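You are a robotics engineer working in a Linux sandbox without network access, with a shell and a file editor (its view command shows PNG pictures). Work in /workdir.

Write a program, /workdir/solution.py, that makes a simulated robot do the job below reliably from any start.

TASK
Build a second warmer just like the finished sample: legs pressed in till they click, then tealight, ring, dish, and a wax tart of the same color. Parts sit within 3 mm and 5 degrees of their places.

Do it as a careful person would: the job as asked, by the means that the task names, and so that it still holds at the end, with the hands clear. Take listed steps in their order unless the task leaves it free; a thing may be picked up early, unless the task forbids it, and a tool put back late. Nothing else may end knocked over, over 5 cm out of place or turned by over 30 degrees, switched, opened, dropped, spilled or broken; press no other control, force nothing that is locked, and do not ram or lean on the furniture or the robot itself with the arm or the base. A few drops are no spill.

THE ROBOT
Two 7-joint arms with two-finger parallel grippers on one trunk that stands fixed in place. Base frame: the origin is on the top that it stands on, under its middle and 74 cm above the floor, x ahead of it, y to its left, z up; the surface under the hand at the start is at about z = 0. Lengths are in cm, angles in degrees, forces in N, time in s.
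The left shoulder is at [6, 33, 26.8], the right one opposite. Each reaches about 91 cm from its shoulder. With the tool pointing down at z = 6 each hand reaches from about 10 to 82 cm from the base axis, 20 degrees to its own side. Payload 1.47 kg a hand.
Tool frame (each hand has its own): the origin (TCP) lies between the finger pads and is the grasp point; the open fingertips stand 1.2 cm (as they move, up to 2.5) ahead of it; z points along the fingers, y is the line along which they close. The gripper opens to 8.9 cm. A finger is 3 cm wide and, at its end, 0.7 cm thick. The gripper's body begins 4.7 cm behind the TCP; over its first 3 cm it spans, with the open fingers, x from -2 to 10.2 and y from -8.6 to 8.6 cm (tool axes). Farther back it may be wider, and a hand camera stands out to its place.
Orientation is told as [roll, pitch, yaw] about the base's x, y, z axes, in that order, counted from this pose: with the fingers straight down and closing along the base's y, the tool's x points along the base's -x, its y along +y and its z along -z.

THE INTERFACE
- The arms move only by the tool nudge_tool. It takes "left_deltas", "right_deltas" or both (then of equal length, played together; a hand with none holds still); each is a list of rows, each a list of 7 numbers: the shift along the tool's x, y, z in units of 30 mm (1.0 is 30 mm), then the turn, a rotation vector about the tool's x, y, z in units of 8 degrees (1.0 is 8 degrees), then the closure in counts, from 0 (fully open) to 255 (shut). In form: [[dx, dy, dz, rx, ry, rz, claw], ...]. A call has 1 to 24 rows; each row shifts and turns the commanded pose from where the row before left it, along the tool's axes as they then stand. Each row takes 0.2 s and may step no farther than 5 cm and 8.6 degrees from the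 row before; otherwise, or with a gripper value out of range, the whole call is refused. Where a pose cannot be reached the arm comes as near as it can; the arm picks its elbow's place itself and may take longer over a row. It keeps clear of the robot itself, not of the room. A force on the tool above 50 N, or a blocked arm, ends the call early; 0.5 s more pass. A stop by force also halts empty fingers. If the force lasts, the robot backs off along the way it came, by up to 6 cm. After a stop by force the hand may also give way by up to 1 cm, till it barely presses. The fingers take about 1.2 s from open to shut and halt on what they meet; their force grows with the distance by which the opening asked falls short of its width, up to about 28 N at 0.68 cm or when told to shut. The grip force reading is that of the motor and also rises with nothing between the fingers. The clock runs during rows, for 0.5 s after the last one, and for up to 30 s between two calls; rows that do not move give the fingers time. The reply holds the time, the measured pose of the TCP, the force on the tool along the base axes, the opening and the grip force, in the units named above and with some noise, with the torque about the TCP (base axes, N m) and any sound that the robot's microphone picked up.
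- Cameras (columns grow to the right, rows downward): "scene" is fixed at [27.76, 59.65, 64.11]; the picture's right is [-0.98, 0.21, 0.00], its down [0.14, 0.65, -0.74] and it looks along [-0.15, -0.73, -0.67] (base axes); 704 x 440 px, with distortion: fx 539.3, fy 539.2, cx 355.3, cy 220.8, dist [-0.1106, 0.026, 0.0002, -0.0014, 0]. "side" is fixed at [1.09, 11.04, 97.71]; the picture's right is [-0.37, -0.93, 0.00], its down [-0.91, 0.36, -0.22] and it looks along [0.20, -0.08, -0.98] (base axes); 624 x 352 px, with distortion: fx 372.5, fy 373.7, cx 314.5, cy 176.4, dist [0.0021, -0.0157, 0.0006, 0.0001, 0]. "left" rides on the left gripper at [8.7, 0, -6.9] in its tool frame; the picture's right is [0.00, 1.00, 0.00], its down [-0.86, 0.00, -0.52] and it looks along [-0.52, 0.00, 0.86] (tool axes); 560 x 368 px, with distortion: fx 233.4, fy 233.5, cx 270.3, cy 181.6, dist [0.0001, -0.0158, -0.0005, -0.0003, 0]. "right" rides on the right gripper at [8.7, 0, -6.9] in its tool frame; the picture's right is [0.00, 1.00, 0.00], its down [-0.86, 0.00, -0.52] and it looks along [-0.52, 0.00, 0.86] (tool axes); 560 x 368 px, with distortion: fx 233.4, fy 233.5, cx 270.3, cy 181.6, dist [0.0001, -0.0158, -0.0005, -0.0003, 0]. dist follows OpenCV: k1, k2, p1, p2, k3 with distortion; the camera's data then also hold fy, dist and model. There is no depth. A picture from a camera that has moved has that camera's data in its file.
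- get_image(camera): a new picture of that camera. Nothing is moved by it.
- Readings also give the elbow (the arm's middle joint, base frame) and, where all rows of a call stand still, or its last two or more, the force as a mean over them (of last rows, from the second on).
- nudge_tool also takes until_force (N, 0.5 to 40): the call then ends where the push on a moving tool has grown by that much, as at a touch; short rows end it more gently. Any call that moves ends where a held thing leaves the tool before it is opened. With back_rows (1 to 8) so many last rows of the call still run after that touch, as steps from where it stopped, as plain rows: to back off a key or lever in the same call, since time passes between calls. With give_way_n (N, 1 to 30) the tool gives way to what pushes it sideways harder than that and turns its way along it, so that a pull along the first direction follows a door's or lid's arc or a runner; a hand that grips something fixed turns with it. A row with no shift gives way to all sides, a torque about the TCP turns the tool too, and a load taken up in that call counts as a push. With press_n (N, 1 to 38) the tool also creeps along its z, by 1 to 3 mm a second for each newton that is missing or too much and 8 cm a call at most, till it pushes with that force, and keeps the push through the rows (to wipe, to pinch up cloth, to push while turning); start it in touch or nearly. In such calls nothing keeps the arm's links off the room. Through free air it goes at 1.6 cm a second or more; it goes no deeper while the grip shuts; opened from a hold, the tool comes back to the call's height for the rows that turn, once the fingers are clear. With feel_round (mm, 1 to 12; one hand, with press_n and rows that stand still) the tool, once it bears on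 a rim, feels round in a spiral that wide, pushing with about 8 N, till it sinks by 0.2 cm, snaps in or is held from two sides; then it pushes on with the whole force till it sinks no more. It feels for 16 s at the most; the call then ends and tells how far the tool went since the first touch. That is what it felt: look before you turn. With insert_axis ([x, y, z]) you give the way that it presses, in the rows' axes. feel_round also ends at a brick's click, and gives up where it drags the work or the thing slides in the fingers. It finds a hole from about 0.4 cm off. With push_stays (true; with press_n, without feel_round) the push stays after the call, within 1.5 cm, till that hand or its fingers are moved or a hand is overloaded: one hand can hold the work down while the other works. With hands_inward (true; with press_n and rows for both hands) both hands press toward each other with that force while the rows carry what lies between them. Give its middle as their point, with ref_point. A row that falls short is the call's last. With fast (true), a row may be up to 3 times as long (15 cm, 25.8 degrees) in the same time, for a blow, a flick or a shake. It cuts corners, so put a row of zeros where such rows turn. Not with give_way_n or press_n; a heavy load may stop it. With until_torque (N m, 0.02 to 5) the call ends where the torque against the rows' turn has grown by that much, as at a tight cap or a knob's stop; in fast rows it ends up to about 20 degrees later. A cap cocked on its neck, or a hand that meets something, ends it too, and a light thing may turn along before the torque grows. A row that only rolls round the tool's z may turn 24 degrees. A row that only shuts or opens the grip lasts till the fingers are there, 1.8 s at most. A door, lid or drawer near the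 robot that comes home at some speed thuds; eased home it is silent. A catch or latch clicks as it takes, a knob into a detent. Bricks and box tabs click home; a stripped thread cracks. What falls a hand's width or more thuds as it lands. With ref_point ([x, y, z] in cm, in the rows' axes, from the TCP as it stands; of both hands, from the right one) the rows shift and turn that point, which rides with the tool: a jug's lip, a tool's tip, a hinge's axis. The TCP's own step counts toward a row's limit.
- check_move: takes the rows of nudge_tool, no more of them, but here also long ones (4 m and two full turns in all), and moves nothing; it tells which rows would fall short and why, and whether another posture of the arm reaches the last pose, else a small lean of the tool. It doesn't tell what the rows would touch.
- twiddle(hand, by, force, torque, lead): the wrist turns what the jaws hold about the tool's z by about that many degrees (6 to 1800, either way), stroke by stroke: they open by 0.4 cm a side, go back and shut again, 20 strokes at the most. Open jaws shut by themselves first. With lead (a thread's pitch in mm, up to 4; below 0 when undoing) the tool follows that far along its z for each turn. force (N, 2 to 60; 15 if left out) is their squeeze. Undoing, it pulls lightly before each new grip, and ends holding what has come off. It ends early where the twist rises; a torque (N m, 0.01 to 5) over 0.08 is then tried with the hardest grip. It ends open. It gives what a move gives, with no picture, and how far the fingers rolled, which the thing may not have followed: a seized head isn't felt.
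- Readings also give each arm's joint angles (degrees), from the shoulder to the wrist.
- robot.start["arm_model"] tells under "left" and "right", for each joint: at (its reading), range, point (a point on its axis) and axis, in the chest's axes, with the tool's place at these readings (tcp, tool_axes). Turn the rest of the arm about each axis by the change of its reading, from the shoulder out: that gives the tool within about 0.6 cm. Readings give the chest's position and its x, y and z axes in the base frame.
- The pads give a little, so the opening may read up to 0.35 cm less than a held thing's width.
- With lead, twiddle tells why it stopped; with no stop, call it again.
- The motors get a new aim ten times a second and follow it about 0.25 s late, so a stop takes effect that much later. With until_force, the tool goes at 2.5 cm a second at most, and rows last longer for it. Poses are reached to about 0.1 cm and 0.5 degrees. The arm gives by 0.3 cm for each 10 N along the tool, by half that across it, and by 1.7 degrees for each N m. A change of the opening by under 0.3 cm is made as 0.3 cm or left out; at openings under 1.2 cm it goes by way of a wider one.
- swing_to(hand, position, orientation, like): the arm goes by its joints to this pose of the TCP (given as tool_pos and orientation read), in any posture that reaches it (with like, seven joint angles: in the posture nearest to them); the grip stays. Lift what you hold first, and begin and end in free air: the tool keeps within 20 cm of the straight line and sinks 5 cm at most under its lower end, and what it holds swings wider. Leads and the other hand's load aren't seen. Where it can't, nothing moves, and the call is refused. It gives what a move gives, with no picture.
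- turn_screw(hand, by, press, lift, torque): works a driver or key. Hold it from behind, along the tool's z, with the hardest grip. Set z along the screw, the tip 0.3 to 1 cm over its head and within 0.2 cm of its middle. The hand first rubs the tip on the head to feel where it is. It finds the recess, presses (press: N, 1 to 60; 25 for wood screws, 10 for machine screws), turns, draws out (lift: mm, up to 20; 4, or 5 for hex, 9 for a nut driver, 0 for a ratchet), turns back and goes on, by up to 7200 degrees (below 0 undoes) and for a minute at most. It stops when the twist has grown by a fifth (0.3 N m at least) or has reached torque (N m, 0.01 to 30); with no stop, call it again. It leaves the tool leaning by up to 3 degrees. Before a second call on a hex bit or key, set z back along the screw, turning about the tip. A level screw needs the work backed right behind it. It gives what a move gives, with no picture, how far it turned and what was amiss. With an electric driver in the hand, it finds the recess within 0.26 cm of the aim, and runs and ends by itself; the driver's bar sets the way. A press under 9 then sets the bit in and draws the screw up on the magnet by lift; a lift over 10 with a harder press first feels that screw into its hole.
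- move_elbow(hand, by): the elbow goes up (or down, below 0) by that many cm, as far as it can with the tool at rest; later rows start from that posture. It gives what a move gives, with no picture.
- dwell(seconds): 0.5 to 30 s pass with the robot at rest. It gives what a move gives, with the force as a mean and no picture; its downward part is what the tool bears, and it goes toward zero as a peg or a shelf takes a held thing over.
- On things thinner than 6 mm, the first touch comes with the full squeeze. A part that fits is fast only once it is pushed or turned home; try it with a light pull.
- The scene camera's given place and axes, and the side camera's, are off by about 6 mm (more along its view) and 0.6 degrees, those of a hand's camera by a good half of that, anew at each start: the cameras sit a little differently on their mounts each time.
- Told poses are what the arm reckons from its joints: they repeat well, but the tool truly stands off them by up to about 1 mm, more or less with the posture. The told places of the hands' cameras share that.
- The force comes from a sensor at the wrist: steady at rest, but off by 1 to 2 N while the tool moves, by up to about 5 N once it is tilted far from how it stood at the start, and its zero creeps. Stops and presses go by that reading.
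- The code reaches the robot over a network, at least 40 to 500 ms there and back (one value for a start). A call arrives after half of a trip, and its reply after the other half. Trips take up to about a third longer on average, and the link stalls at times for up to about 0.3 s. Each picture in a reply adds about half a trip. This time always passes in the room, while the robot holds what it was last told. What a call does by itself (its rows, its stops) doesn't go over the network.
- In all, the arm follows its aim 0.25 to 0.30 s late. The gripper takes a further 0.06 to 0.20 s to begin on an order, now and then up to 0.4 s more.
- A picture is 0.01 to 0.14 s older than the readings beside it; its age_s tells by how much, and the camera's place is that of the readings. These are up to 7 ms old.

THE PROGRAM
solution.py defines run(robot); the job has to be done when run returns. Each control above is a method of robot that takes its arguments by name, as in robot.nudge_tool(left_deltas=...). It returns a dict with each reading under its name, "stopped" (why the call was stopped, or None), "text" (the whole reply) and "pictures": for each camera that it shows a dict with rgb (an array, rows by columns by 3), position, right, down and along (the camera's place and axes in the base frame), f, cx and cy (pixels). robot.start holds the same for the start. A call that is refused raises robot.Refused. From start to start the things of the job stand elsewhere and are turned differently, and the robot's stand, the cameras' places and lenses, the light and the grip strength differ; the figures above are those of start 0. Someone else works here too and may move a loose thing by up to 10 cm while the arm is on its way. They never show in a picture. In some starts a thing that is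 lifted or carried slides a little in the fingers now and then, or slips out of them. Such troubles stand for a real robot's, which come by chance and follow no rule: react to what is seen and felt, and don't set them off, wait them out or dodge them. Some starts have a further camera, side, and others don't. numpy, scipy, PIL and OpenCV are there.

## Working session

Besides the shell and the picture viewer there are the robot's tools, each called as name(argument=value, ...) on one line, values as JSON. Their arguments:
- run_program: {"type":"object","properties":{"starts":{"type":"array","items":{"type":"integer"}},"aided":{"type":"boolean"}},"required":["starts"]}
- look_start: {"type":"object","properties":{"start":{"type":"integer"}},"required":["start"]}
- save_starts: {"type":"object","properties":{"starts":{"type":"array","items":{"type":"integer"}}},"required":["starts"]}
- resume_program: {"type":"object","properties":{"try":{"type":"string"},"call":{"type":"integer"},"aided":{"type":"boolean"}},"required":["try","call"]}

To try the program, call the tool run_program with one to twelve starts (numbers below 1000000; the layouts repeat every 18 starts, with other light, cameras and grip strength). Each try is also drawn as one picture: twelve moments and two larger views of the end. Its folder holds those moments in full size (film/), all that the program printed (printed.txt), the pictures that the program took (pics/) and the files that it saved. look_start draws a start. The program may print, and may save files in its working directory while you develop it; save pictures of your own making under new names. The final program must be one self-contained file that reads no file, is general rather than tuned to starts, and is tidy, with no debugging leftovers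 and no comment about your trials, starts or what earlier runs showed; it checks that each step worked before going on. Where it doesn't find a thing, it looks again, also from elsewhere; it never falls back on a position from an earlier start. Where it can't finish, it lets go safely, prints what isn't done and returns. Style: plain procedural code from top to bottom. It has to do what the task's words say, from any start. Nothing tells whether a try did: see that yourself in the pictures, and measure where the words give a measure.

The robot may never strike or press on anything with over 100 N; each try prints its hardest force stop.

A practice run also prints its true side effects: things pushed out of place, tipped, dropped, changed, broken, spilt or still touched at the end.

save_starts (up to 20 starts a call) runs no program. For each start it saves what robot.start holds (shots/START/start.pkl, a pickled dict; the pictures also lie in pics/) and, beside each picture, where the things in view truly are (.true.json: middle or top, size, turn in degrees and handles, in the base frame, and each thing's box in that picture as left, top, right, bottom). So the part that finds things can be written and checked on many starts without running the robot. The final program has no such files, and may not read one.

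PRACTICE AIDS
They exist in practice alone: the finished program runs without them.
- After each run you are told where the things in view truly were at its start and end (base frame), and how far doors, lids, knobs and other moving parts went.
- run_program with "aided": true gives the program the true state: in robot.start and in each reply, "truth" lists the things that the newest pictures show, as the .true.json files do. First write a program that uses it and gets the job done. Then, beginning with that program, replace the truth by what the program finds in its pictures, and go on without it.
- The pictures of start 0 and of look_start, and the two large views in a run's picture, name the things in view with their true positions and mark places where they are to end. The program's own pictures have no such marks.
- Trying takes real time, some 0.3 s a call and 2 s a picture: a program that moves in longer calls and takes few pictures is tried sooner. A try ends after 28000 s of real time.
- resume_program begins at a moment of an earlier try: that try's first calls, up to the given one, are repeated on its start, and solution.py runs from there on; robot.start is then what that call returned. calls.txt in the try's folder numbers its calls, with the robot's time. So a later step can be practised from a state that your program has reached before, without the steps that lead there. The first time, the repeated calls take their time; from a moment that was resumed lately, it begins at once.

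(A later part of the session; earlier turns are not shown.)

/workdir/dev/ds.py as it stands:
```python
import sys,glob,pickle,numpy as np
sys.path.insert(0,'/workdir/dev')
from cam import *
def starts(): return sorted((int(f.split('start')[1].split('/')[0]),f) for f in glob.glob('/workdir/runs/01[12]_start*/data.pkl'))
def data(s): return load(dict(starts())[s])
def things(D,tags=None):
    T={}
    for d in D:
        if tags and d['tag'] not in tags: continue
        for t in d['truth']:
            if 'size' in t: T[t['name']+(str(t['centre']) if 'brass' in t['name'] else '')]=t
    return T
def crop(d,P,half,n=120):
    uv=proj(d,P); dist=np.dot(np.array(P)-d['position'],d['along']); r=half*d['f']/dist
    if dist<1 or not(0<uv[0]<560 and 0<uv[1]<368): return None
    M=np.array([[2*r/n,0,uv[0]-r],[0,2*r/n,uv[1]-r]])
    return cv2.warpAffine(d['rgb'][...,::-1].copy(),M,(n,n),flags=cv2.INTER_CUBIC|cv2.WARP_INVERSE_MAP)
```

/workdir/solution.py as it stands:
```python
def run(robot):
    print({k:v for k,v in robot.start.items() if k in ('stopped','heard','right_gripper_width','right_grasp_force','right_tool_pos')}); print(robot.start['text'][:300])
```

```bash
cd /workdir; ls; ls dev; wc -l dev/*.py; cat dev/p0_head.py dev/p1_motion.py
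```

```text
dev
pics
runs
shots
solution.py
start0
tr.py
base0.py
build.py
cam.py
collect_solution.py
ds.py
e_cal.py
e_fit.py
e_spot.py
lab.py
mont.py
p0_head.py
p1_motion.py
p2_see.py
p3_plan.py
p4_job.py
p9_dev.py
t_collect.py
t_probe.py
t_survey.py
   50 dev/base0.py
    6 dev/build.py
   24 dev/cam.py
  272 dev/collect_solution.py
   17 dev/ds.py
   15 dev/e_cal.py
   26 dev/e_fit.py
   12 dev/e_spot.py
   24 dev/lab.py
    9 dev/mont.py
   82 dev/p0_head.py
  131 dev/p1_motion.py
  307 dev/p2_see.py
  178 dev/p3_plan.py
  461 dev/p4_job.py
   32 dev/p9_dev.py
   58 dev/t_collect.py
   72 dev/t_probe.py
   15 dev/t_survey.py
 1791 total
"""Build a wax warmer like the sample: three legs, tealight, ring, dish and a matching wax tart.

Lengths are in cm and angles in degrees.  A pose is a pair (position, axes), with the axes as
the columns of a matrix.  Everything is found with the two hand cameras.
"""
from collections import namedtuple
from itertools import product
from types import SimpleNamespace

import cv2
import numpy as np
from scipy import ndimage
from scipy.spatial.transform import Rotation

# The robot
HANDS = ("right", "left")
SIDE = {"left": 1, "right": -1}
SHOULDER = {"left": np.array([6.0, 33.0, 26.8]), "right": np.array([6.0, -33.0, 26.8])}
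TOOL_DOWN = np.diag([-1.0, 1.0, -1.0])
CAMERA_AT = np.array([8.7, 0.0, -6.9])
CAMERA_ALONG = np.array([-0.517, 0.0, 0.856])
FULL_OPENING = 8.87
POLE = np.array([(0, 0, 1, 5.2), (4.6, 1.4, 9, 1.9), (4.6, -1.4, 9, 1.9), (1.5, 0, 8, 3.2)]
                + [(-1.5, 0, height, 2.5) for height in range(10, 60, 3)])
SURVEY_VIEWS = ((34, 8, 0), (36, 40, 150), (34, 24, 210), (30, 50, 270))
MOUNT_SPREAD = np.array([0.4, 0.4, 0.7, 0.007, 0.007, 0.007])
UP = np.array([0.0, 0.0, 1.0])
WORK_AREA = ((-2, 78), (-82, 70))
CELL = 0.3

# The parts.  A part's pose is that of the middle of its foot; seat is the foot's height in the
# finished warmer.  The fingers take it depth below its top, open to gape and then reading width.
# From hover above the seat, the camera sees both the held part and the warmer.
Part = namedtuple("Part", "radius height seat depth gape width hover")
PARTS = {
    "leg": Part(0.8, 9.2, 1.7, 4.0, 3.2, 1.2, 3.5),
    "tealight": Part(1.9, 2.1, 1.65, 1.15, 5.4, 3.73, 11.5),
    "ring": Part(4.5, 0.8, 9.6, 0.68, 4.0, 2.45, 9.5),
    "dish": Part(3.0, 2.6, 8.8, 1.0, 7.4, 5.9, 8.5),
    "tart": Part(1.5, 1.7, 9.3, 0.95, 4.6, 2.95, 7.0),
}
BULK_HEIGHT = 27.0

# How things look from afar.  Each zone is a ring round the thing's axis: its height, inner and
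# outer radius, a kind of surface, and the shares of that surface that count as wrong and as right.
LOOKS = {
    "sample": [(15, 0, 1.1, "colored", 0.2, 0.8), (15, 3.3, 4.2, "grey", 0.2, 0.7), (15.3, 1.9, 3.0, "grey", 0.3, 0.8)],
    "base": [(2.4, 0, 5.2, "dark", 0.4, 0.9), (2.4, 6.2, 7.5, "dark", 0.8, 0.25)],
    "ring": [(1.2, 2.8, 4.2, "dark", 0.3, 0.85), (1.2, 0, 1.9, "dark", 0.8, 0.25), (1.2, 5.0, 6.0, "dark", 0.8, 0.25)],
    "dish": [(2.4, 0, 1.9, "white", 0.1, 0.6), (2.4, 2.1, 2.9, "white", 0.2, 0.8), (2.4, 3.6, 4.6, "white", 0.5, 0.1),
             (2.4, 0, 2.5, "brass", 0.1, 0.02)],
    "tealight": [(1.9, 0, 1.5, "white", 0.3, 0.9), (1.9, 2.1, 3.0, "white", 0.5, 0.1)],
    "tart": [(1.5, 0, 1.2, "wax", 0.2, 0.9), (1.5, 2.2, 3.0, "wax", 0.5, 0.1)],
    "leg": [(3.5, 0, 0.5, "brass", 0.05, 0.5), (6, 0, 0.5, "brass", 0.05, 0.5), (8.5, 0, 0.5, "brass", 0.05, 0.5),
            (6, 1.3, 2.2, "brass", 0.6, 0.35), (2, 1.2, 2.3, "white", 0.1, 0.4)],
}

# How things look from near.  An edge is the outline of a profile of (radius, height) turned round
# an upright axis.  Inside it the channel is higher (sign 1) or lower (sign -1) than outside.
Edge = namedtuple("Edge", "profile channel sign side at weight solid", defaults=(0, (0, 0, 0), 1.0, False))
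NEAR, FAR = 1, -1
HOLES = [(3.6, 0.0, 0.0), (-1.8, 3.118, 0.0), (-1.8, -3.118, 0.0)]
LEG_PROFILE = ((0.78, 0.7), (0.78, 0.9), (0.58, 1.3), (0.58, 7.9), (0.28, 7.9), (0.28, 8.7), (0.08, 9.2))
EDGES = {
    "base": [Edge(((5.48, 2.4),), "blue", 1, FAR), Edge(((5.48, 2.4),), "light", 1, NEAR),
             Edge(((1.98, 2.4),), "light", -1, FAR, weight=0.5)]
            + [Edge(((0.41, 2.4),), "light", -1, at=hole, weight=3.0) for hole in HOLES],
    "leg": [Edge(LEG_PROFILE, "blue", -1, solid=True), Edge(LEG_PROFILE[:2], "blue", -1, NEAR, weight=2.0)],
    "tealight": [Edge(((1.72, 1.95),), "light", 1)],
    "ring": [Edge(((2.5, 0.8),), "light", 1, NEAR), Edge(((2.5, 0.0),), "light", 1, FAR)]
            + [Edge(((0.35, 0.8),), "light", -1, at=hole, weight=2.0) for hole in HOLES]
            + [Edge(((4.5, 0.0), (4.5, 0.8)), "light", -1)],
    "dish": [Edge(((2.72, 2.6),), "light", -1), Edge(((3.0, 2.6),), "light", 1)],
    "tart": [Edge(((1.25, 0.0), (1.46, 1.7)), "tint", 1)],
}

now = SimpleNamespace()


class Setback(Exception):
    """A step did not work out; the text tells what was amiss."""


# ---------------------------------------------------------------- poses

def turn(axis, degrees):
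    return Rotation.from_euler(axis, degrees, degrees=True).as_matrix()


def spin(vector):
    return Rotation.from_rotvec(vector).as_matrix()


def spin_between(first, second):
    """Rotation vector, in the first axes, that leads to the second."""
    return Rotation.from_matrix(first.T @ second).as_rotvec()


def bearing(vector):
    return float(np.degrees(np.arctan2(vector[1], vector[0])))


def heading(degrees):
    return np.array([np.cos(np.radians(degrees)), np.sin(np.radians(degrees)), 0.0])


def gap(first, second):
    """Distance between two points, seen from above."""
    return float(np.hypot(first[0] - second[0], first[1] - second[1]))


def chain(outer, inner):
    return outer[0] + outer[1] @ inner[0], outer[1] @ inner[1]


def place(pose, points):
    return pose[0] + np.asarray(points, float) @ pose[1].T


def inverse(pose):
    return -pose[1].T @ pose[0], pose[1].T


def raised(pose, height):
    return pose[0] + height * UP, pose[1]


def tool_axes(yaw, lean=0.0):
    """Fingers down and camera behind; a lean above 0 tips the fingers toward the camera's side."""
    return turn("z", yaw) @ turn("y", lean) @ TOOL_DOWN


def tool_yaw(axes):
    return bearing(axes[:, 1]) - 90


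def tip_length(opening):
    """How far the fingertips stand ahead of the TCP."""
    return float(np.interp(opening, [0, 2, 3.8, 5, 6, 7.5, 8.9], [2.5, 2.55, 2.47, 2.33, 2.15, 1.77, 1.25]))


def wrist_wind(hand, pose, near=180.0):
    """Turn of the wrist: its joint ends at 0 and 360, where the camera faces the shoulder."""
    wrist = pose[0] - 24.7 * pose[1][:, 2]
    wind = SIDE[hand] * (tool_yaw(pose[1]) - bearing(wrist - SHOULDER[hand]))
    return near + (wind - near + 180) % 360 - 180


def stretch(hand, pose):
    """Distance from the shoulder to the wrist joint."""
    wrist = pose[0] - 24.7 * pose[1][:, 2]
    return float(np.hypot(gap(wrist, SHOULDER[hand]) - 7.6, wrist[2] - SHOULDER[hand][2]))


def strain(hand, pose):
    """How awkward a pose is for the arm: 0 when easy, infinite when out of the question."""
    length, wind = stretch(hand, pose), abs(wrist_wind(hand, pose) - 180)
    if not 14.5 < length < 63.5 or wind > 168:
        return np.inf
    return max(0, length - 57) / 4 + max(0, 20 - length) / 4 + max(0, wind - 140) / 15


# ---------------------------------------------------------------- moving

def measured(hand):
    angles = now.reading[hand + "_orientation"]
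    return np.array(now.reading[hand + "_tool_pos"], float), turn("xyz", angles) @ TOOL_DOWN


def opening(hand):
    return now.reading[hand + "_gripper_width"]


def rows_through(hand, poses, step, swing):
    """Rows that lead from the hand's aim through the poses, each within step and swing."""
    rows, (position, axes) = [], now.aim[hand]
    for next_position, next_axes in poses:
        shift, twist = next_position - position, spin_between(axes, next_axes)
        count = int(max(np.linalg.norm(shift) / step, np.degrees(np.linalg.norm(twist)) / swing)) + 1
        for _ in range(count):
            row = np.r_[axes.T @ shift / count / 3, np.degrees(twist) / count / 8]
            rows.append([float(value) for value in row] + [now.claw[hand]])
            axes = axes @ spin(twist / count)
        position, axes = next_position, next_axes
    return rows


def play(hand, rows, **options):
    now.parked.discard(hand)
    now.reading = now.robot.nudge_tool(**{hand + "_deltas": rows}, **options)
    now.clicked = now.clicked or any(sound in str(now.reading.get("heard")) for sound in ("snap", "click"))
    return now.reading


def move(hand, poses, step=4.5, **options):
    """Go through the poses in straight lines, and tell whether the last one was reached."""
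    rows = rows_through(hand, poses, step, 8.0)
    for first in range(0, len(rows), 24):
        if play(hand, rows[first:first + 24], **options)["stopped"]:
            break
    goal, (position, axes) = poses[-1], measured(hand)
    twist = spin_between(goal[1], axes)
    arrived = (not now.reading["stopped"] and np.linalg.norm(position - goal[0]) < 0.5
               and np.linalg.norm(twist) < np.radians(3))
    # The joints settle a little off their aim each time, so the aim follows the readings only slowly.
    trust = 0.35 if arrived and np.linalg.norm(position - goal[0]) < 0.2 else 1.0
    now.aim[hand] = goal[0] + trust * (position - goal[0]), goal[1] @ spin(trust * twist)
    return arrived


def set_opening(hand, width):
    now.claw[hand] = int(np.interp(width, [0, 0.8, 1.89, 5.41, 7.21, FULL_OPENING], [255, 230, 200, 100, 50, 0]))
    play(hand, [[0, 0, 0, 0, 0, 0, now.claw[hand]]])
```

```bash
cd /workdir; cat dev/p2_see.py
```

```text
# ---------------------------------------------------------------- pictures

def take_picture(hand):
    shot = now.robot.get_image(camera=hand)["pictures"][hand]
    return develop(hand, shot, measured(hand), opening(hand))


def develop(hand, shot, tool, width):
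    """Tell a picture's colors relative to the table's wood, and mask the hand's own fingers."""
    rgb = cv2.GaussianBlur(np.asarray(shot["rgb"], np.float32), (0, 0), 0.7) + 2
    axes = np.array([shot["right"], shot["down"], shot["along"]], float).T
    picture = SimpleNamespace(
        hand=hand, tool=tool, told=(np.array(shot["position"], float), axes),
        focal=np.array([shot["f"], shot.get("fy", shot["f"])]), middle=np.array([shot["cx"], shot["cy"]]),
        lens=shot.get("dist", [0] * 5), clear=np.ones(rgb.shape[:2], np.float32))
    half, tip = width / 2, tip_length(width)
    finger = [(half - 0.1, tip), (half + 0.8, tip), (half + 1.5, tip - 2), (half - 0.1, tip - 4.6), (half + 1.9, tip - 4.6)]
    link = [(half + 0.6, tip - 3.6), (half + 2.2, tip - 3.6), (half / 2 + 5.5, -4.7), (half / 2 + 0.8, -4.7)]
    for side in (-1, 1):
        for depth, section in ((1.65, finger), (1.4, link)):
            cover(picture, place(tool, [(x, side * y, z) for x in (-depth, depth) for y, z in section]))
    picture.clear[-22:] = 0
    red, green, blue = np.moveaxis(rgb, 2, 0)
    wood = (picture.clear > 0) & (np.abs(blue / red - 0.74) < 0.16) & (np.abs((red + blue) / green - 1.9) < 0.14)
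    wood = wood if wood.sum() > 2000 else picture.clear > 0
    picture.glare = ramp(rgb.max(2), 245, 253) * ramp(rgb.min(2), 205, 230)
    level = np.median(green[wood])
    red, green, blue = (color / np.median(color[wood] / green[wood]) / level for color in (red, green, blue))
    picture.light, picture.blue, picture.rose = (red + green + blue) / 3, blue - red, red + blue - 2 * green
    return picture


def camera_pose(picture, mount=None):
    mount = now.mount[picture.hand] if mount is None else mount
    return chain(picture.told, (mount[:3], spin(mount[3:])))


def project(picture, points, mount=None):
    """Pixels at which the points are seen; points beside or behind the lens land far outside."""
    position, axes = camera_pose(picture, mount)
    local = (points - position) @ axes
    x, y = (np.clip(local[..., k] / np.maximum(local[..., 2], 0.01), -2, 2) for k in (0, 1))
    k1, k2, p1, p2, k3 = picture.lens
    square = np.minimum(x * x + y * y, 3)
    radial = 1 + square * (k1 + square * (k2 + square * k3))
    bent = (x * radial + 2 * p1 * x * y + p2 * (square + 2 * x * x),
            y * radial + 2 * p2 * x * y + p1 * (square + 2 * y * y))
    return np.stack(bent, -1) * picture.focal + picture.middle


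def cover(picture, points):
    hull = cv2.convexHull(np.round(project(picture, points)).astype(np.int32))
    cv2.fillConvexPoly(picture.clear, hull, 0)


def pick(image, pixels):
    """The image's values at these pixels, 0 outside."""
    grid = pixels.reshape(len(pixels), -1, 2).astype(np.float32)
    return cv2.remap(image, grid, None, cv2.INTER_LINEAR).reshape(pixels.shape[:-1])


def ramp(values, low, high):
    return np.clip((values - low) / (high - low), 0, 1)


def channel(picture, name):
    """An image of the picture by name; the kinds of surface are told from 0 to 1."""
    if not hasattr(picture, name):
        setattr(picture, name, np.float32(surface(picture, name)))
    return getattr(picture, name)


def surface(picture, name):
    blue, rose = picture.blue / (picture.light + 0.03), picture.rose / (picture.light + 0.03)
    if name == "tint":
        return (picture.blue * now.wax[0] + picture.rose * now.wax[1]) / np.hypot(*now.wax)
    if name == "wax":
        alike = ramp(np.hypot(blue - now.wax[0], rose - now.wax[1]) / np.hypot(*now.wax), 0.8, 0.45)
        return np.maximum(alike, 0.6 * picture.glare)
    if name == "vivid":
        grey = np.clip(blue, -0.05, 0.3)
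        return ramp(np.hypot(blue - grey, rose - 0.25 * grey), 0.1, 0.22)
    if name == "colored":
        return np.maximum(channel(picture, "vivid"), 0.6 * picture.glare)
    if name == "brass":
        return ramp(-blue, 0.15, 0.35) * ramp(-rose, 0.03, 0.1)
    if name == "grey":
        return ramp(blue, 0.04, 0.12) * (1 - channel(picture, "vivid"))
    if name == "wood":
        return ramp(np.hypot(blue + 0.04, rose), 0.18, 0.11) * ramp(blue, 0.11, 0.06) * ramp(picture.light, 0.15, 0.3)
    wood = channel(picture, "wood") + 1e-3
    around = cv2.blur(picture.light * wood, (61, 61)) / cv2.blur(wood, (61, 61))
    if name == "dark":
        return np.maximum(channel(picture, "grey"), ramp(picture.light / around, 0.5, 0.3)) * ramp(picture.light / around, 1.1, 0.9)
    return channel(picture, "grey") * ramp(picture.light / around, 0.95, 1.15)


# ---------------------------------------------------------------- searching from afar

def disc(inner, outer):
    reach = int(outer / CELL) + 1
    radius = CELL * np.hypot(*np.mgrid[-reach:reach + 1, -reach:reach + 1])
    kernel = ramp(radius, outer + CELL / 2, outer - CELL / 2) * ramp(radius, inner - CELL / 2, inner + CELL / 2)
    return np.float32(kernel / kernel.sum())


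def grid_around(middle, reach):
    xs, ys = (np.arange(max(low, centre - reach), min(high, centre + reach), CELL)
              for centre, (low, high) in zip(middle, WORK_AREA))
    return np.stack(np.meshgrid(xs, ys, [0.0], indexing="ij"), -1)[:, :, 0]


def likeness(picture, zones, grid):
    """How well each place of the grid shows these zones, and how much the picture's say counts there."""
    score, say = 1.0, 1.0
    for height in {zone[0] for zone in zones}:
        pixels = project(picture, grid + height * UP)
        clear = pick(picture.clear, pixels)
        for _, inner, outer, name, low, high in (zone for zone in zones if zone[0] == height):
            kernel = disc(inner or -1, outer)
            seen = cv2.filter2D(clear, -1, kernel)
            share = cv2.filter2D(pick(channel(picture, name), pixels) * clear, -1, kernel) / (seen + 1e-3)
            score, say = score * ramp(share, low, high), np.minimum(say, ramp(seen, 0.5, 0.9))
    sight = camera_pose(picture)[0] - grid
    return score, say * (sight[..., 2] / np.linalg.norm(sight, axis=-1)) ** 4


def spot(look, pictures, middle=(35, 0), reach=100):
    """Places on the table where the pictures show this look, as (score, position), best first."""
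    grid = grid_around(middle, reach)
    if min(grid.shape[:2]) < 3:
        return []
    scores, says = np.array([likeness(picture, LOOKS[look], grid) for picture in pictures]).swapaxes(0, 1)
    if len(pictures) > 1:
        scores = ndimage.maximum_filter(scores, (1, 3, 3))
    score = ndimage.gaussian_filter((scores * says).sum(0) / (says.sum(0) + 0.15), 1.0)
    peaks = np.argwhere((score == ndimage.maximum_filter(score, 9)) & (score > 0.08))
    return sorted(((score[i, j], grid[i, j]) for i, j in peaks), key=lambda peak: -peak[0])


def clutter(pictures, points):
    """For each point just over the table: 1 where no picture shows bare wood behind it."""
    bare, seen = 0.0, 0.0
    for picture in pictures:
        pixels = project(picture, points)
        clear = pick(picture.clear, pixels)
        bare, seen = np.maximum(bare, clear * pick(channel(picture, "wood"), pixels)), np.maximum(seen, clear)
    return (1 - bare) * (0.3 + 0.7 * seen)


def map_bulky_things(pictures, known):
    """For each cell of the table, its distance from big things that are none of the known ones."""
    grid = grid_around((35, 0), 100)
    cores = ndimage.distance_transform_edt(clutter(pictures, grid + 0.5 * UP) > 0.6) * CELL > 3.4
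    for position in known:
        cores &= np.linalg.norm(grid[..., :2] - position[:2], axis=-1) > 6.5
    labels, count = ndimage.label(ndimage.distance_transform_edt(~cores) * CELL < 4)
    taken = np.zeros(cores.shape, np.uint8)
    for label in range(1, count + 1):
        cv2.fillConvexPoly(taken, cv2.convexHull(np.int32(np.argwhere(labels == label)[:, ::-1])), 1)
    return (ndimage.distance_transform_edt(1 - taken) - ndimage.distance_transform_edt(taken)) * CELL


def wax_color(pictures, position):
    """The color of the tart at this position, from where it shows most clearly."""
    points = np.vstack([circle(radius, 0) for radius in (0.3, 0.6, 0.9)]) + position
    colors = []
    for picture in pictures:
        pixels = project(picture, points)
        pixels = pixels[(pick(picture.clear, pixels) > 0.9) & (pick(channel(picture, "vivid"), pixels) > 0.5)]
        if len(pixels) > 100:
            light = pick(picture.light, pixels) + 0.03
            colors.append([np.median(pick(image, pixels) / light) for image in (picture.blue, picture.rose)])
    colors.sort(key=lambda color: -np.hypot(color[0] - 0.2, color[1] - 0.05))
    return np.median(colors[:3], axis=0) if colors else None


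# ---------------------------------------------------------------- measuring from near

def circle(radius, height):
    angles = np.linspace(0, 2 * np.pi, 60, endpoint=False)
    return np.stack([radius * np.cos(angles), radius * np.sin(angles), np.full(60, height)], 1)


def outline(picture, pose, points):
    """Points along the outline of a convex body as the picture sees it: in the body's frame,
    as pixels, and the outward normals there."""
    pixels = project(picture, place(pose, points))
    order = cv2.convexHull(np.float32(pixels), returnPoints=False)[:, 0]
    order = np.r_[order, order[0]]
    sides = np.diff(pixels[order], axis=0)
    lengths = np.linalg.norm(sides, axis=1) + 1e-6
    way = np.r_[0, np.cumsum(np.minimum(lengths, 25))]
    count = int(np.clip(way[-1] / 2.5, 8, 160))
    along = np.interp((np.arange(count) + 0.5) / count * way[-1], way, np.arange(len(way)))
    index, share = along.astype(int), (along % 1)[:, None]
    marks = points[order[index]] * (1 - share) + points[order[index + 1]] * share
    normals = sides[index] @ [[0, -1], [1, 0]] / lengths[index, None]
    return marks, project(picture, place(pose, marks)), normals


def visible_marks(picture, edges, pose):
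    """For each edge, the marks on it that the picture can see.  Later solids hide earlier edges."""
    eye = place(inverse(pose), camera_pose(picture)[0])
    found, solids = [], []
    for edge in edges[::-1]:
        circles = [circle(*level) + edge.at for level in edge.profile]
        pieces = [outline(picture, pose, np.vstack(circles[k:k + 2])) for k in range(max(len(circles) - 1, 1))]
        marks, pixels, normals = (np.vstack(column) for column in zip(*pieces))
        facing = ((marks - edge.at) * (eye - marks))[:, :2].sum(1)
        keep = (pick(picture.clear, pixels + 2 * normals) > 0.99) & (facing * edge.side >= 0)
        for margin, bodies in ((-0.3, pieces if len(pieces) > 1 else []), (2.0, solids)):
            for _, border, outward in bodies:
                keep &= (pixels @ outward.T - (border * outward).sum(1)).max(1) > margin
        solids += pieces if edge.solid else []
        if keep.any() and edge.weight:
            found.append(SimpleNamespace(picture=picture, edge=edge, marks=marks[keep], pixels=pixels[keep],
                                         normals=normals[keep]))
    return found


def contrast(run, offsets):
    """How sharply the run's channel steps the right way at its marks, moved by each of the offsets."""
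    image, pixels = channel(run.picture, run.edge.channel), run.pixels[:, None] + offsets
    across = 0.75 * run.normals[:, None]
    return run.edge.sign * (pick(image, pixels - across) - pick(image, pixels + across))


def pull_in(runs, reach):
    """The shift in the picture that lays the marks best on its edges, and how well they lie then."""
    shifts = np.mgrid[-reach:reach + 1, -reach:reach + 1].reshape(2, -1).T
    weight = sum(run.edge.weight * len(run.marks) for run in runs) + 10
    score = sum(run.edge.weight * np.tanh(contrast(run, shifts) / 0.07).sum(0) for run in runs) / weight
    score = score - 0.1 * (shifts ** 2).sum(1) / reach ** 2
    return np.max(score), shifts[np.argmax(score)]


def trace(run, shift, reach):
    """Find the true edge next to each mark of the run."""
    steps = np.arange(-reach, reach + 0.1, 0.5)
    strength = contrast(run, shift + steps[:, None] * run.normals[:, None])
    best = np.clip(np.argmax(strength * np.exp(-0.5 * (steps / reach) ** 2), 1), 1, len(steps) - 2)
    before, peak, after = (strength[np.arange(len(best)), best + k] for k in (-1, 0, 1))
    way = steps[best] + 0.5 * np.clip(0.5 * (after - before) / np.maximum(2 * peak - before - after, 1e-6), -1, 1)
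    run.found = run.pixels + shift + way[:, None] * run.normals
    run.trust = ramp(peak, 0.015, 0.06) * (np.abs(way) < reach - 0.5)


def fit(edges, pictures, guesses, spread, reach=12):
    """Lay a body's edges on the pictures, beginning from the likeliest of the guessed poses.
    Gives the share of the edges that were found, and the pose."""
    guesses = sorted(guesses, key=lambda guess: -pull_in(visible_marks(pictures[-1], edges, guess), reach)[0])
    return max((refine(edges, pictures, guess, spread, reach) for guess in guesses[:3]), key=lambda result: result[0])


def fit_any_turn(edges, pictures, guesses, spread):
    """The same for a body with holes or legs that may be turned any way round its axis."""
    round_edges = [edge for edge in edges if not any(edge.at[:2])]
    other_edges = [edge for edge in edges if any(edge.at[:2])]
    _, (position, axes) = fit(round_edges, pictures, guesses, spread)
    turned = [(position, axes @ turn("z", angle)) for angle in range(0, 360, 4)]
    best = max(turned, key=lambda pose: pull_in(visible_marks(pictures[-1], other_edges, pose), 2)[0])
    return refine(edges, pictures, best, spread, 3)


def refine(edges, pictures, guess, spread, reach, calibrate=False):
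    """spread tells how far the guess may be off: three shifts and three turns, by the base axes.
    With calibrate, the mount of the pictures' camera is fitted too."""
    scale = np.r_[spread[:3], np.radians(spread[3:]), calibrate * MOUNT_SPREAD, np.full(len(edges), 0.4)]
    values, free = np.zeros(len(scale)), np.flatnonzero(scale)

    def pose_at(values):
        change = values[:6] * scale[:6]
        return guess[0] + change[:3], spin(change[3:]) @ guess[1]

    def misses(values):
        pose, change = pose_at(values), values * scale
        mount = change[6:12] if calibrate else None
        return np.concatenate([((project(run.picture, place(pose, run.marks), mount) - run.found) * run.normals).sum(1)
                               + change[12 + edges.index(run.edge)] for run in runs])

    for window in (5, 4, 3, 2, 2):
        runs = []
        for picture in pictures:
            seen = visible_marks(picture, edges, pose_at(values))
            shift = pull_in(seen, reach)[1] if window == 5 else np.zeros(2)
            for run in seen:
                trace(run, shift, window)
            runs += seen
        if not runs:
            return 0.0, guess
        trust = np.concatenate([run.trust * run.edge.weight for run in runs])
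        miss = misses(values)
        slopes = np.stack([(misses(values + 1e-3 * np.eye(len(scale))[k]) - miss) / 1e-3 for k in free], 1)
        step = np.zeros(len(free))
        for slack in np.array([100, 1, 0.5, 0.3, 0.2, 0.2]) * window:
            weighted = slopes.T * trust / (1 + ((miss + slopes @ step) / slack) ** 2)
            step = -np.linalg.solve(weighted @ slopes + np.eye(len(free)), weighted @ miss + values[free])
        values[free] += step
        values[12:] = np.clip(values[12:], -2, 2)
        if calibrate:
            now.mount[pictures[0].hand] = values[6:12] * scale[6:12]
    now.swell = values[12:] * 0.4  # dev
    full = sum(run.edge.weight * len(run.marks) for run in runs) + 5
    return float(trust @ (np.abs(misses(values)) < 0.9) / full), pose_at(values)
```

```bash
cd /workdir; cat dev/p3_plan.py; cat dev/p9_dev.py; cat dev/build.py; cat dev/lab.py
```

```text
# ---------------------------------------------------------------- keeping clear

def hand_boxes(width):
    """The hand as boxes in the tool frame: their middles and half sizes."""
    half, tip = width / 2, tip_length(width)
    spans = [(-1.6, 1.6, half, half + 0.8, tip - 1.3, tip), (-1.6, 1.6, half, half + 1.9, tip - 4.6, tip - 1.3),
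             (-1.4, 1.4, half, half / 2 + 5.3, -4.7, tip - 4), (-2, 2.9, 0, 5.4, -8, -4.7), (-5.6, 5.5, 0, 5.4, -28, -8),
             (7.4, 11.3, 0, 1.5, -9.5, -6.3), (3, 9, 0, 1.2, -12, -8.5)]
    spans = np.reshape(spans, (-1, 3, 2))
    middles, halves = spans.mean(2), np.diff(spans)[..., 0] / 2
    return np.vstack([middles, middles * [1, -1, 1]]), np.vstack([halves, halves])


def hand_corners(pose, width):
    middles, halves = hand_boxes(width)
    return place(pose, (middles[:, None] + halves[:, None] * (np.indices((2, 2, 2)).reshape(3, -1).T * 2 - 1)).reshape(-1, 3))


def obstacles(without=None):
    """The tall things that are known, as balls (x, y, z, radius), but for those at one position."""
    def balls(position, levels, size):
        return [(*(position + point), size) for level in levels for point in circle(*level)[::3 if level[0] else 60]]

    things = [(leg, balls(leg * [1, 1, 0], [(0, height) for height in (4, 5.5, 7, 8.5, 9.8)], 0.8)) for leg in now.standing]
    things.append((now.sample, balls(now.sample, [(7.5, 3), (4.6, 6), (3.6, 9), (3.6, 11.5), (3.6, 14.2), (1.5, 14.2)], 1.3)))
    levels = [(4.6, 1.5), (2, 1.5)] + [(3.6, 10), (1.5, 10.5)] * ("ring" in now.placed)
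    built = balls(now.base[0], levels, 1.0)
    for hole in now.filled:
        built += balls(place(now.base, HOLES[hole]), [(0, height) for height in (4, 5.5, 7, 8.5, 10.2)], 0.8)
    things.append((now.base[0], built))
    kept = [ball for position, group in things if without is None or gap(position, without) > 2 for ball in group]
    return np.vstack([POLE, np.reshape(kept, (-1, 4))])


def clearance(pose, width, balls):
    middles, halves = hand_boxes(width)
    outside = np.abs(place(inverse(pose), balls[:, :3])[:, None] - middles) - halves
    return (np.linalg.norm(np.maximum(outside, 0), axis=-1).min(1) - balls[:, 3]).min()


def bulk_distance(points):
    cells = (points[:, :2] - np.array(WORK_AREA)[:, 0]) / CELL
    return ndimage.map_coordinates(now.bulk, cells.T, order=0, mode="nearest")


def hazard(hand, pose, width, balls):
    """The cost of a pose, from its strain and from how near the hand comes to other things."""
    cost = strain(hand, pose)
    if cost == np.inf:
        return cost
    corners, room = hand_corners(pose, width), clearance(pose, width, balls)
    if room < 0.4 or corners[:, 2].min() < 0.05:
        return np.inf
    bulk_room = np.maximum(bulk_distance(corners), corners[:, 2] - BULK_HEIGHT).min()
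    return cost + 0.6 * max(0, 2.5 - room) + np.clip(3 - bulk_room, 0, 8)


# ---------------------------------------------------------------- travelling

def route(hand, start, goal):
    """Poses that lead up, across in front of the robot and over everything, and down to the goal."""
    near = now.reading[hand + "_joint angles"][6] + 180 if start is now.aim[hand] else 180
    winds = wrist_wind(hand, start, near), wrist_wind(hand, goal)
    if gap(start[0], goal[0]) < 2 and np.linalg.norm(spin_between(start[1], goal[1])) < 0.15:
        return [goal]
    yaws = tool_yaw(start[1]), tool_yaw(goal[1])
    bearings = [bearing(pose[0] - 24.7 * pose[1][:, 2] - SHOULDER[hand]) for pose in (start, goal)]
    sweep = bearings[1] - bearings[0] + SIDE[hand] * (winds[1] - winds[0])
    leans = turn("z", -yaws[0]) @ start[1], turn("z", -yaws[1]) @ goal[1]
    count = int(np.clip(max(gap(start[0], goal[0]) / 15, abs(sweep) / 70), 0, 4)) + 1
    shares = np.linspace(0, 1, count + 1)
    positions = start[0] + shares[:, None] * (goal[0] - start[0])
    for position in positions[1:-1]:
        if abs(position[1]) < 52:
            position[0] = max(position[0], 27.0 if abs(position[1]) > 10 else 19.0)

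    def pose_at(share):
        position = np.array([np.interp(share, shares, column) for column in positions.T])
        return position, turn("z", yaws[0] + share * sweep) @ leans[0] @ spin(share * spin_between(*leans))

    balls = obstacles()[len(POLE):] if now.base else None
    heights = [max(safe_height(hand, pose_at(np.clip(share + step / count, 0, 1)), balls)
                   for step in np.linspace(-1, 1, 9)) for share in shares]
    return [raised(pose_at(share), max(height - position[2], 0))
            for share, height, position in zip(shares, heights, positions)] + [goal]


def safe_height(hand, pose, balls):
    """How high the TCP has to be here for the hand and its load to pass over things."""
    if balls is None:
        return 34.0
    points = hand_corners(pose, opening(hand))
    if now.load:
        part = PARTS[now.load.kind]
        rims = [circle(part.radius, height)[::10] for height in (0, part.height)]
        points = np.vstack([points, place(chain(pose, now.load.pose), np.vstack(rims))])
    near = np.linalg.norm(points[:, None, :2] - balls[:, :2], axis=-1) < balls[:, 3] + 5
    tops = np.maximum((near * (balls[:, 2] + balls[:, 3])).max(1), BULK_HEIGHT * (bulk_distance(points) < 3))
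    return pose[0][2] + (np.maximum(tops, 3.0 if now.load else 11.0) + 2.0 - points[:, 2]).max()


def in_reach(hand, stops):
    """Ask the robot whether the hand could visit these poses one after the other."""
    make_room(hand)
    poses, start = [], now.aim[hand]
    for stop in stops:
        poses += route(hand, start, stop) if gap(start[0], stop[0]) > 9 or start is now.aim[hand] else [stop]
        start = stop
    try:
        answer = now.robot.check_move(**{hand + "_deltas": rows_through(hand, poses, 200.0, 170.0)})
    except now.robot.Refused:
        return False
    return "fall short" not in answer["text"]


def travel(hand, goal):
    """Go to the goal by the route; its last stretch begins from where the hand truly is."""
    poses, arrived = route(hand, now.aim[hand], goal), False
    for stage in (poses[:-1], poses[-1:]):
        if stage:
            arrived = move(hand, stage)
            if now.reading["stopped"]:
                raise Setback(f"the {hand} arm was stopped: {now.reading['stopped']}")
    if not arrived and not move(hand, [goal]):
        raise Setback(f"the {hand} arm fell short of its goal")


def park(hand):
    if hand not in now.parked:
        side = SIDE[hand]
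        travel(hand, (np.array([20.0, 62.0 * side, 32.0]), tool_axes(230 * side)))
        now.reading = now.robot.move_elbow(hand=hand, by=20)
        now.aim[hand] = measured(hand)
        now.parked.add(hand)


def make_room(hand):
    park("left" if hand == "right" else "right")


def effort(hand, pose):
    """A small cost for getting to a pose, so that near ones and the hand at work come first."""
    wind = wrist_wind(hand, pose)
    if hand in now.parked:
        return 2.5 + abs(wind - 180) / 300
    return abs(wind - wrist_wind(hand, now.aim[hand])) / 400 + abs(wind - 180) / 300


def look_at(target, distance, hands=HANDS, wind=None):
    """Take a picture of the target from about this distance, by wish at a given turn of the wrist."""
    balls, views = obstacles(), []
    blocking = obstacles(without=target)
    for hand, yaw, lean, farther in product(hands, range(0, 360, 15), (0, 15, 30, -15), (0, 6, 14)):
        axes = tool_axes(yaw, lean)
        pose = target - axes @ (CAMERA_AT + CAMERA_ALONG * (distance + farther)), axes
        cost = hazard(hand, pose, FULL_OPENING, balls)
        if cost < np.inf and clearance(pose, FULL_OPENING, balls) > 1.5:
            sight = np.linspace(target, place(pose, CAMERA_AT), 15)[2:]
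            free = (np.linalg.norm(sight[:, None] - blocking[:, :3], axis=-1) - blocking[:, 3]).min()
            cost += abs(lean) / 15 + farther / 5 + max(0, 3 - free)
            views.append((cost + (effort(hand, pose) if wind is None else abs(wrist_wind(hand, pose) - wind) / 30), hand, pose))
    for _, hand, pose in shortlist(views):
        if in_reach(hand, [pose]):
            travel(hand, pose)
            return take_picture(hand)
    raise Setback("no view of the place could be reached")


def shortlist(choices, count=25):
    """The cheapest of each hand's choices (cost, hand, ...), spread out, the better hand's first."""
    choices = sorted((choice for choice in choices if choice[0] < np.inf), key=lambda choice: choice[0])
    listed = []
    for hand in dict.fromkeys(choice[1] for choice in choices):
        own = [choice for choice in choices if choice[1] == hand]
        listed += (own[:8] + own[8::3])[:count]
    return listed


import pickle, time, traceback
_shots=[]; _truth=[None]
_NAME={'base':'warmer base','ring':'warmer ring','dish':'warmer dish','tealight':'tall tealight','tart':'pink wax tart','leg':'brass leg'}
def note(*a,truth=None):
    def f(x):
        if isinstance(x,(float,np.floating)): return f'{x:.2f}'
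        if isinstance(x,np.ndarray): return '['+' '.join(f'{v:.2f}' for v in x.ravel())+']'
        return str(x)
    extra=''
    if truth and _truth[0]:
        ref=[x for x in a if isinstance(x,np.ndarray) and x.shape==(3,)][-1]
        ts=[t for t in _truth[0] if t['name']==_NAME[truth]]
        if ts:
            t=min(ts,key=lambda t:gap(t['centre'],ref)); foot=np.array(t['centre'])-[0,0,t['size'][2]/2]
            extra=f" | err {f(ref-foot)} tilt {t['tilt']} yaw {(t['yaw']+90)%120:.0f}"
    with open('log.txt','a') as o: print(f"{now.reading['t']:.0f} #{len(_shots)-1}",*map(f,a),extra,file=o)
def take_picture(hand):
    r=now.robot.get_image(camera=hand); d=dict(r['pictures'][hand]); d['rgb']=np.array(d['rgb'])
    d.update(hand=hand,tool=measured(hand),opening=opening(hand),truth=r.get('truth'),mount=now.mount[hand].copy(),t=now.reading['t'],base=now.base,filled=list(now.filled),placed=list(now.placed),load=now.load and (now.load.kind,now.load.pose),wax=getattr(now,'wax',None))
    _shots.append(d); _truth[0]=r.get('truth')
    return develop(hand,d,d['tool'],d['opening'])
_run=run; _print=print
def print(*a,**k):
    if 'file' not in k: note('PRINT',*a)
    _print(*a,**k)
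def run(robot):
    try: _run(robot)
    finally:
        with open('data.pkl','wb') as o: pickle.dump(_shots,o)
        note('cpu',time.process_time())
import sys,re
parts=['p0_head','p1_motion','p2_see','p3_plan','p4_job']
s=''.join(open(f'/workdir/dev/{n}.py').read() for n in parts)
if 'final' in sys.argv: s=''.join(l for l in s.splitlines(True) if not l.rstrip().endswith('# dev'))
else: s+=open('/workdir/dev/p9_dev.py').read()
compile(s,'solution.py','exec'); open('/workdir/solution.py','w').write(s); print(len(s.splitlines()),'lines')
import sys,os; sys.path.insert(0,'/workdir/dev')
from ds import *
exec(compile(''.join(open(f'/workdir/dev/{n}.py').read() for n in ('p0_head','p1_motion','p2_see','p3_plan','p4_job') if os.path.exists(f'/workdir/dev/{n}.py')),'sol','exec'))
np.set_printoptions(precision=2,suppress=True,linewidth=170)
NAME={'base':'warmer base','ring':'warmer ring','dish':'warmer dish','tealight':'tall tealight','tart':'pink wax tart','sample':'sample warmer'}
def reset():
    for h in HANDS: now.mount[h]=np.zeros(6)
    now.wax=np.array([-0.03,0.38])
def dv(d):
    p=develop(d['hand'],d,d['tool'],d['opening']); p.rgb=d['rgb']; p.raw=d; return p
def tpose(t):
    return np.array([*t['centre'][:2],t['centre'][2]-t['size'][2]/2]),turn('z',t['yaw']+90)
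def overlay(p,edges,pose,n=400,pad=1.3):
    runs=visible_marks(p,edges,pose)
    if not runs: return np.zeros((n,n,3),np.uint8)
    px=np.vstack([r.pixels for r in runs]); c=(px.min(0)+px.max(0))/2; r=(px.max(0)-px.min(0)).max()/2*pad+3; k=n/2/r
    M=np.array([[1/k,0,c[0]-r],[0,1/k,c[1]-r]]); im=cv2.warpAffine(p.rgb[...,::-1].copy(),M,(n,n),flags=cv2.INTER_CUBIC|cv2.WARP_INVERSE_MAP)
    for run in runs:
        trace(run,np.zeros(2),2)
        for q,f,t in zip(run.pixels,run.found,run.trust):
            cv2.circle(im,tuple(np.round((q-c+r)*k*4).astype(int)),5,(0,255,0),-1,cv2.LINE_AA,2)
            if t>0.3: cv2.circle(im,tuple(np.round((f-c+r)*k*4).astype(int)),4,(0,0,255),-1,cv2.LINE_AA,2)
    return im
reset()
```

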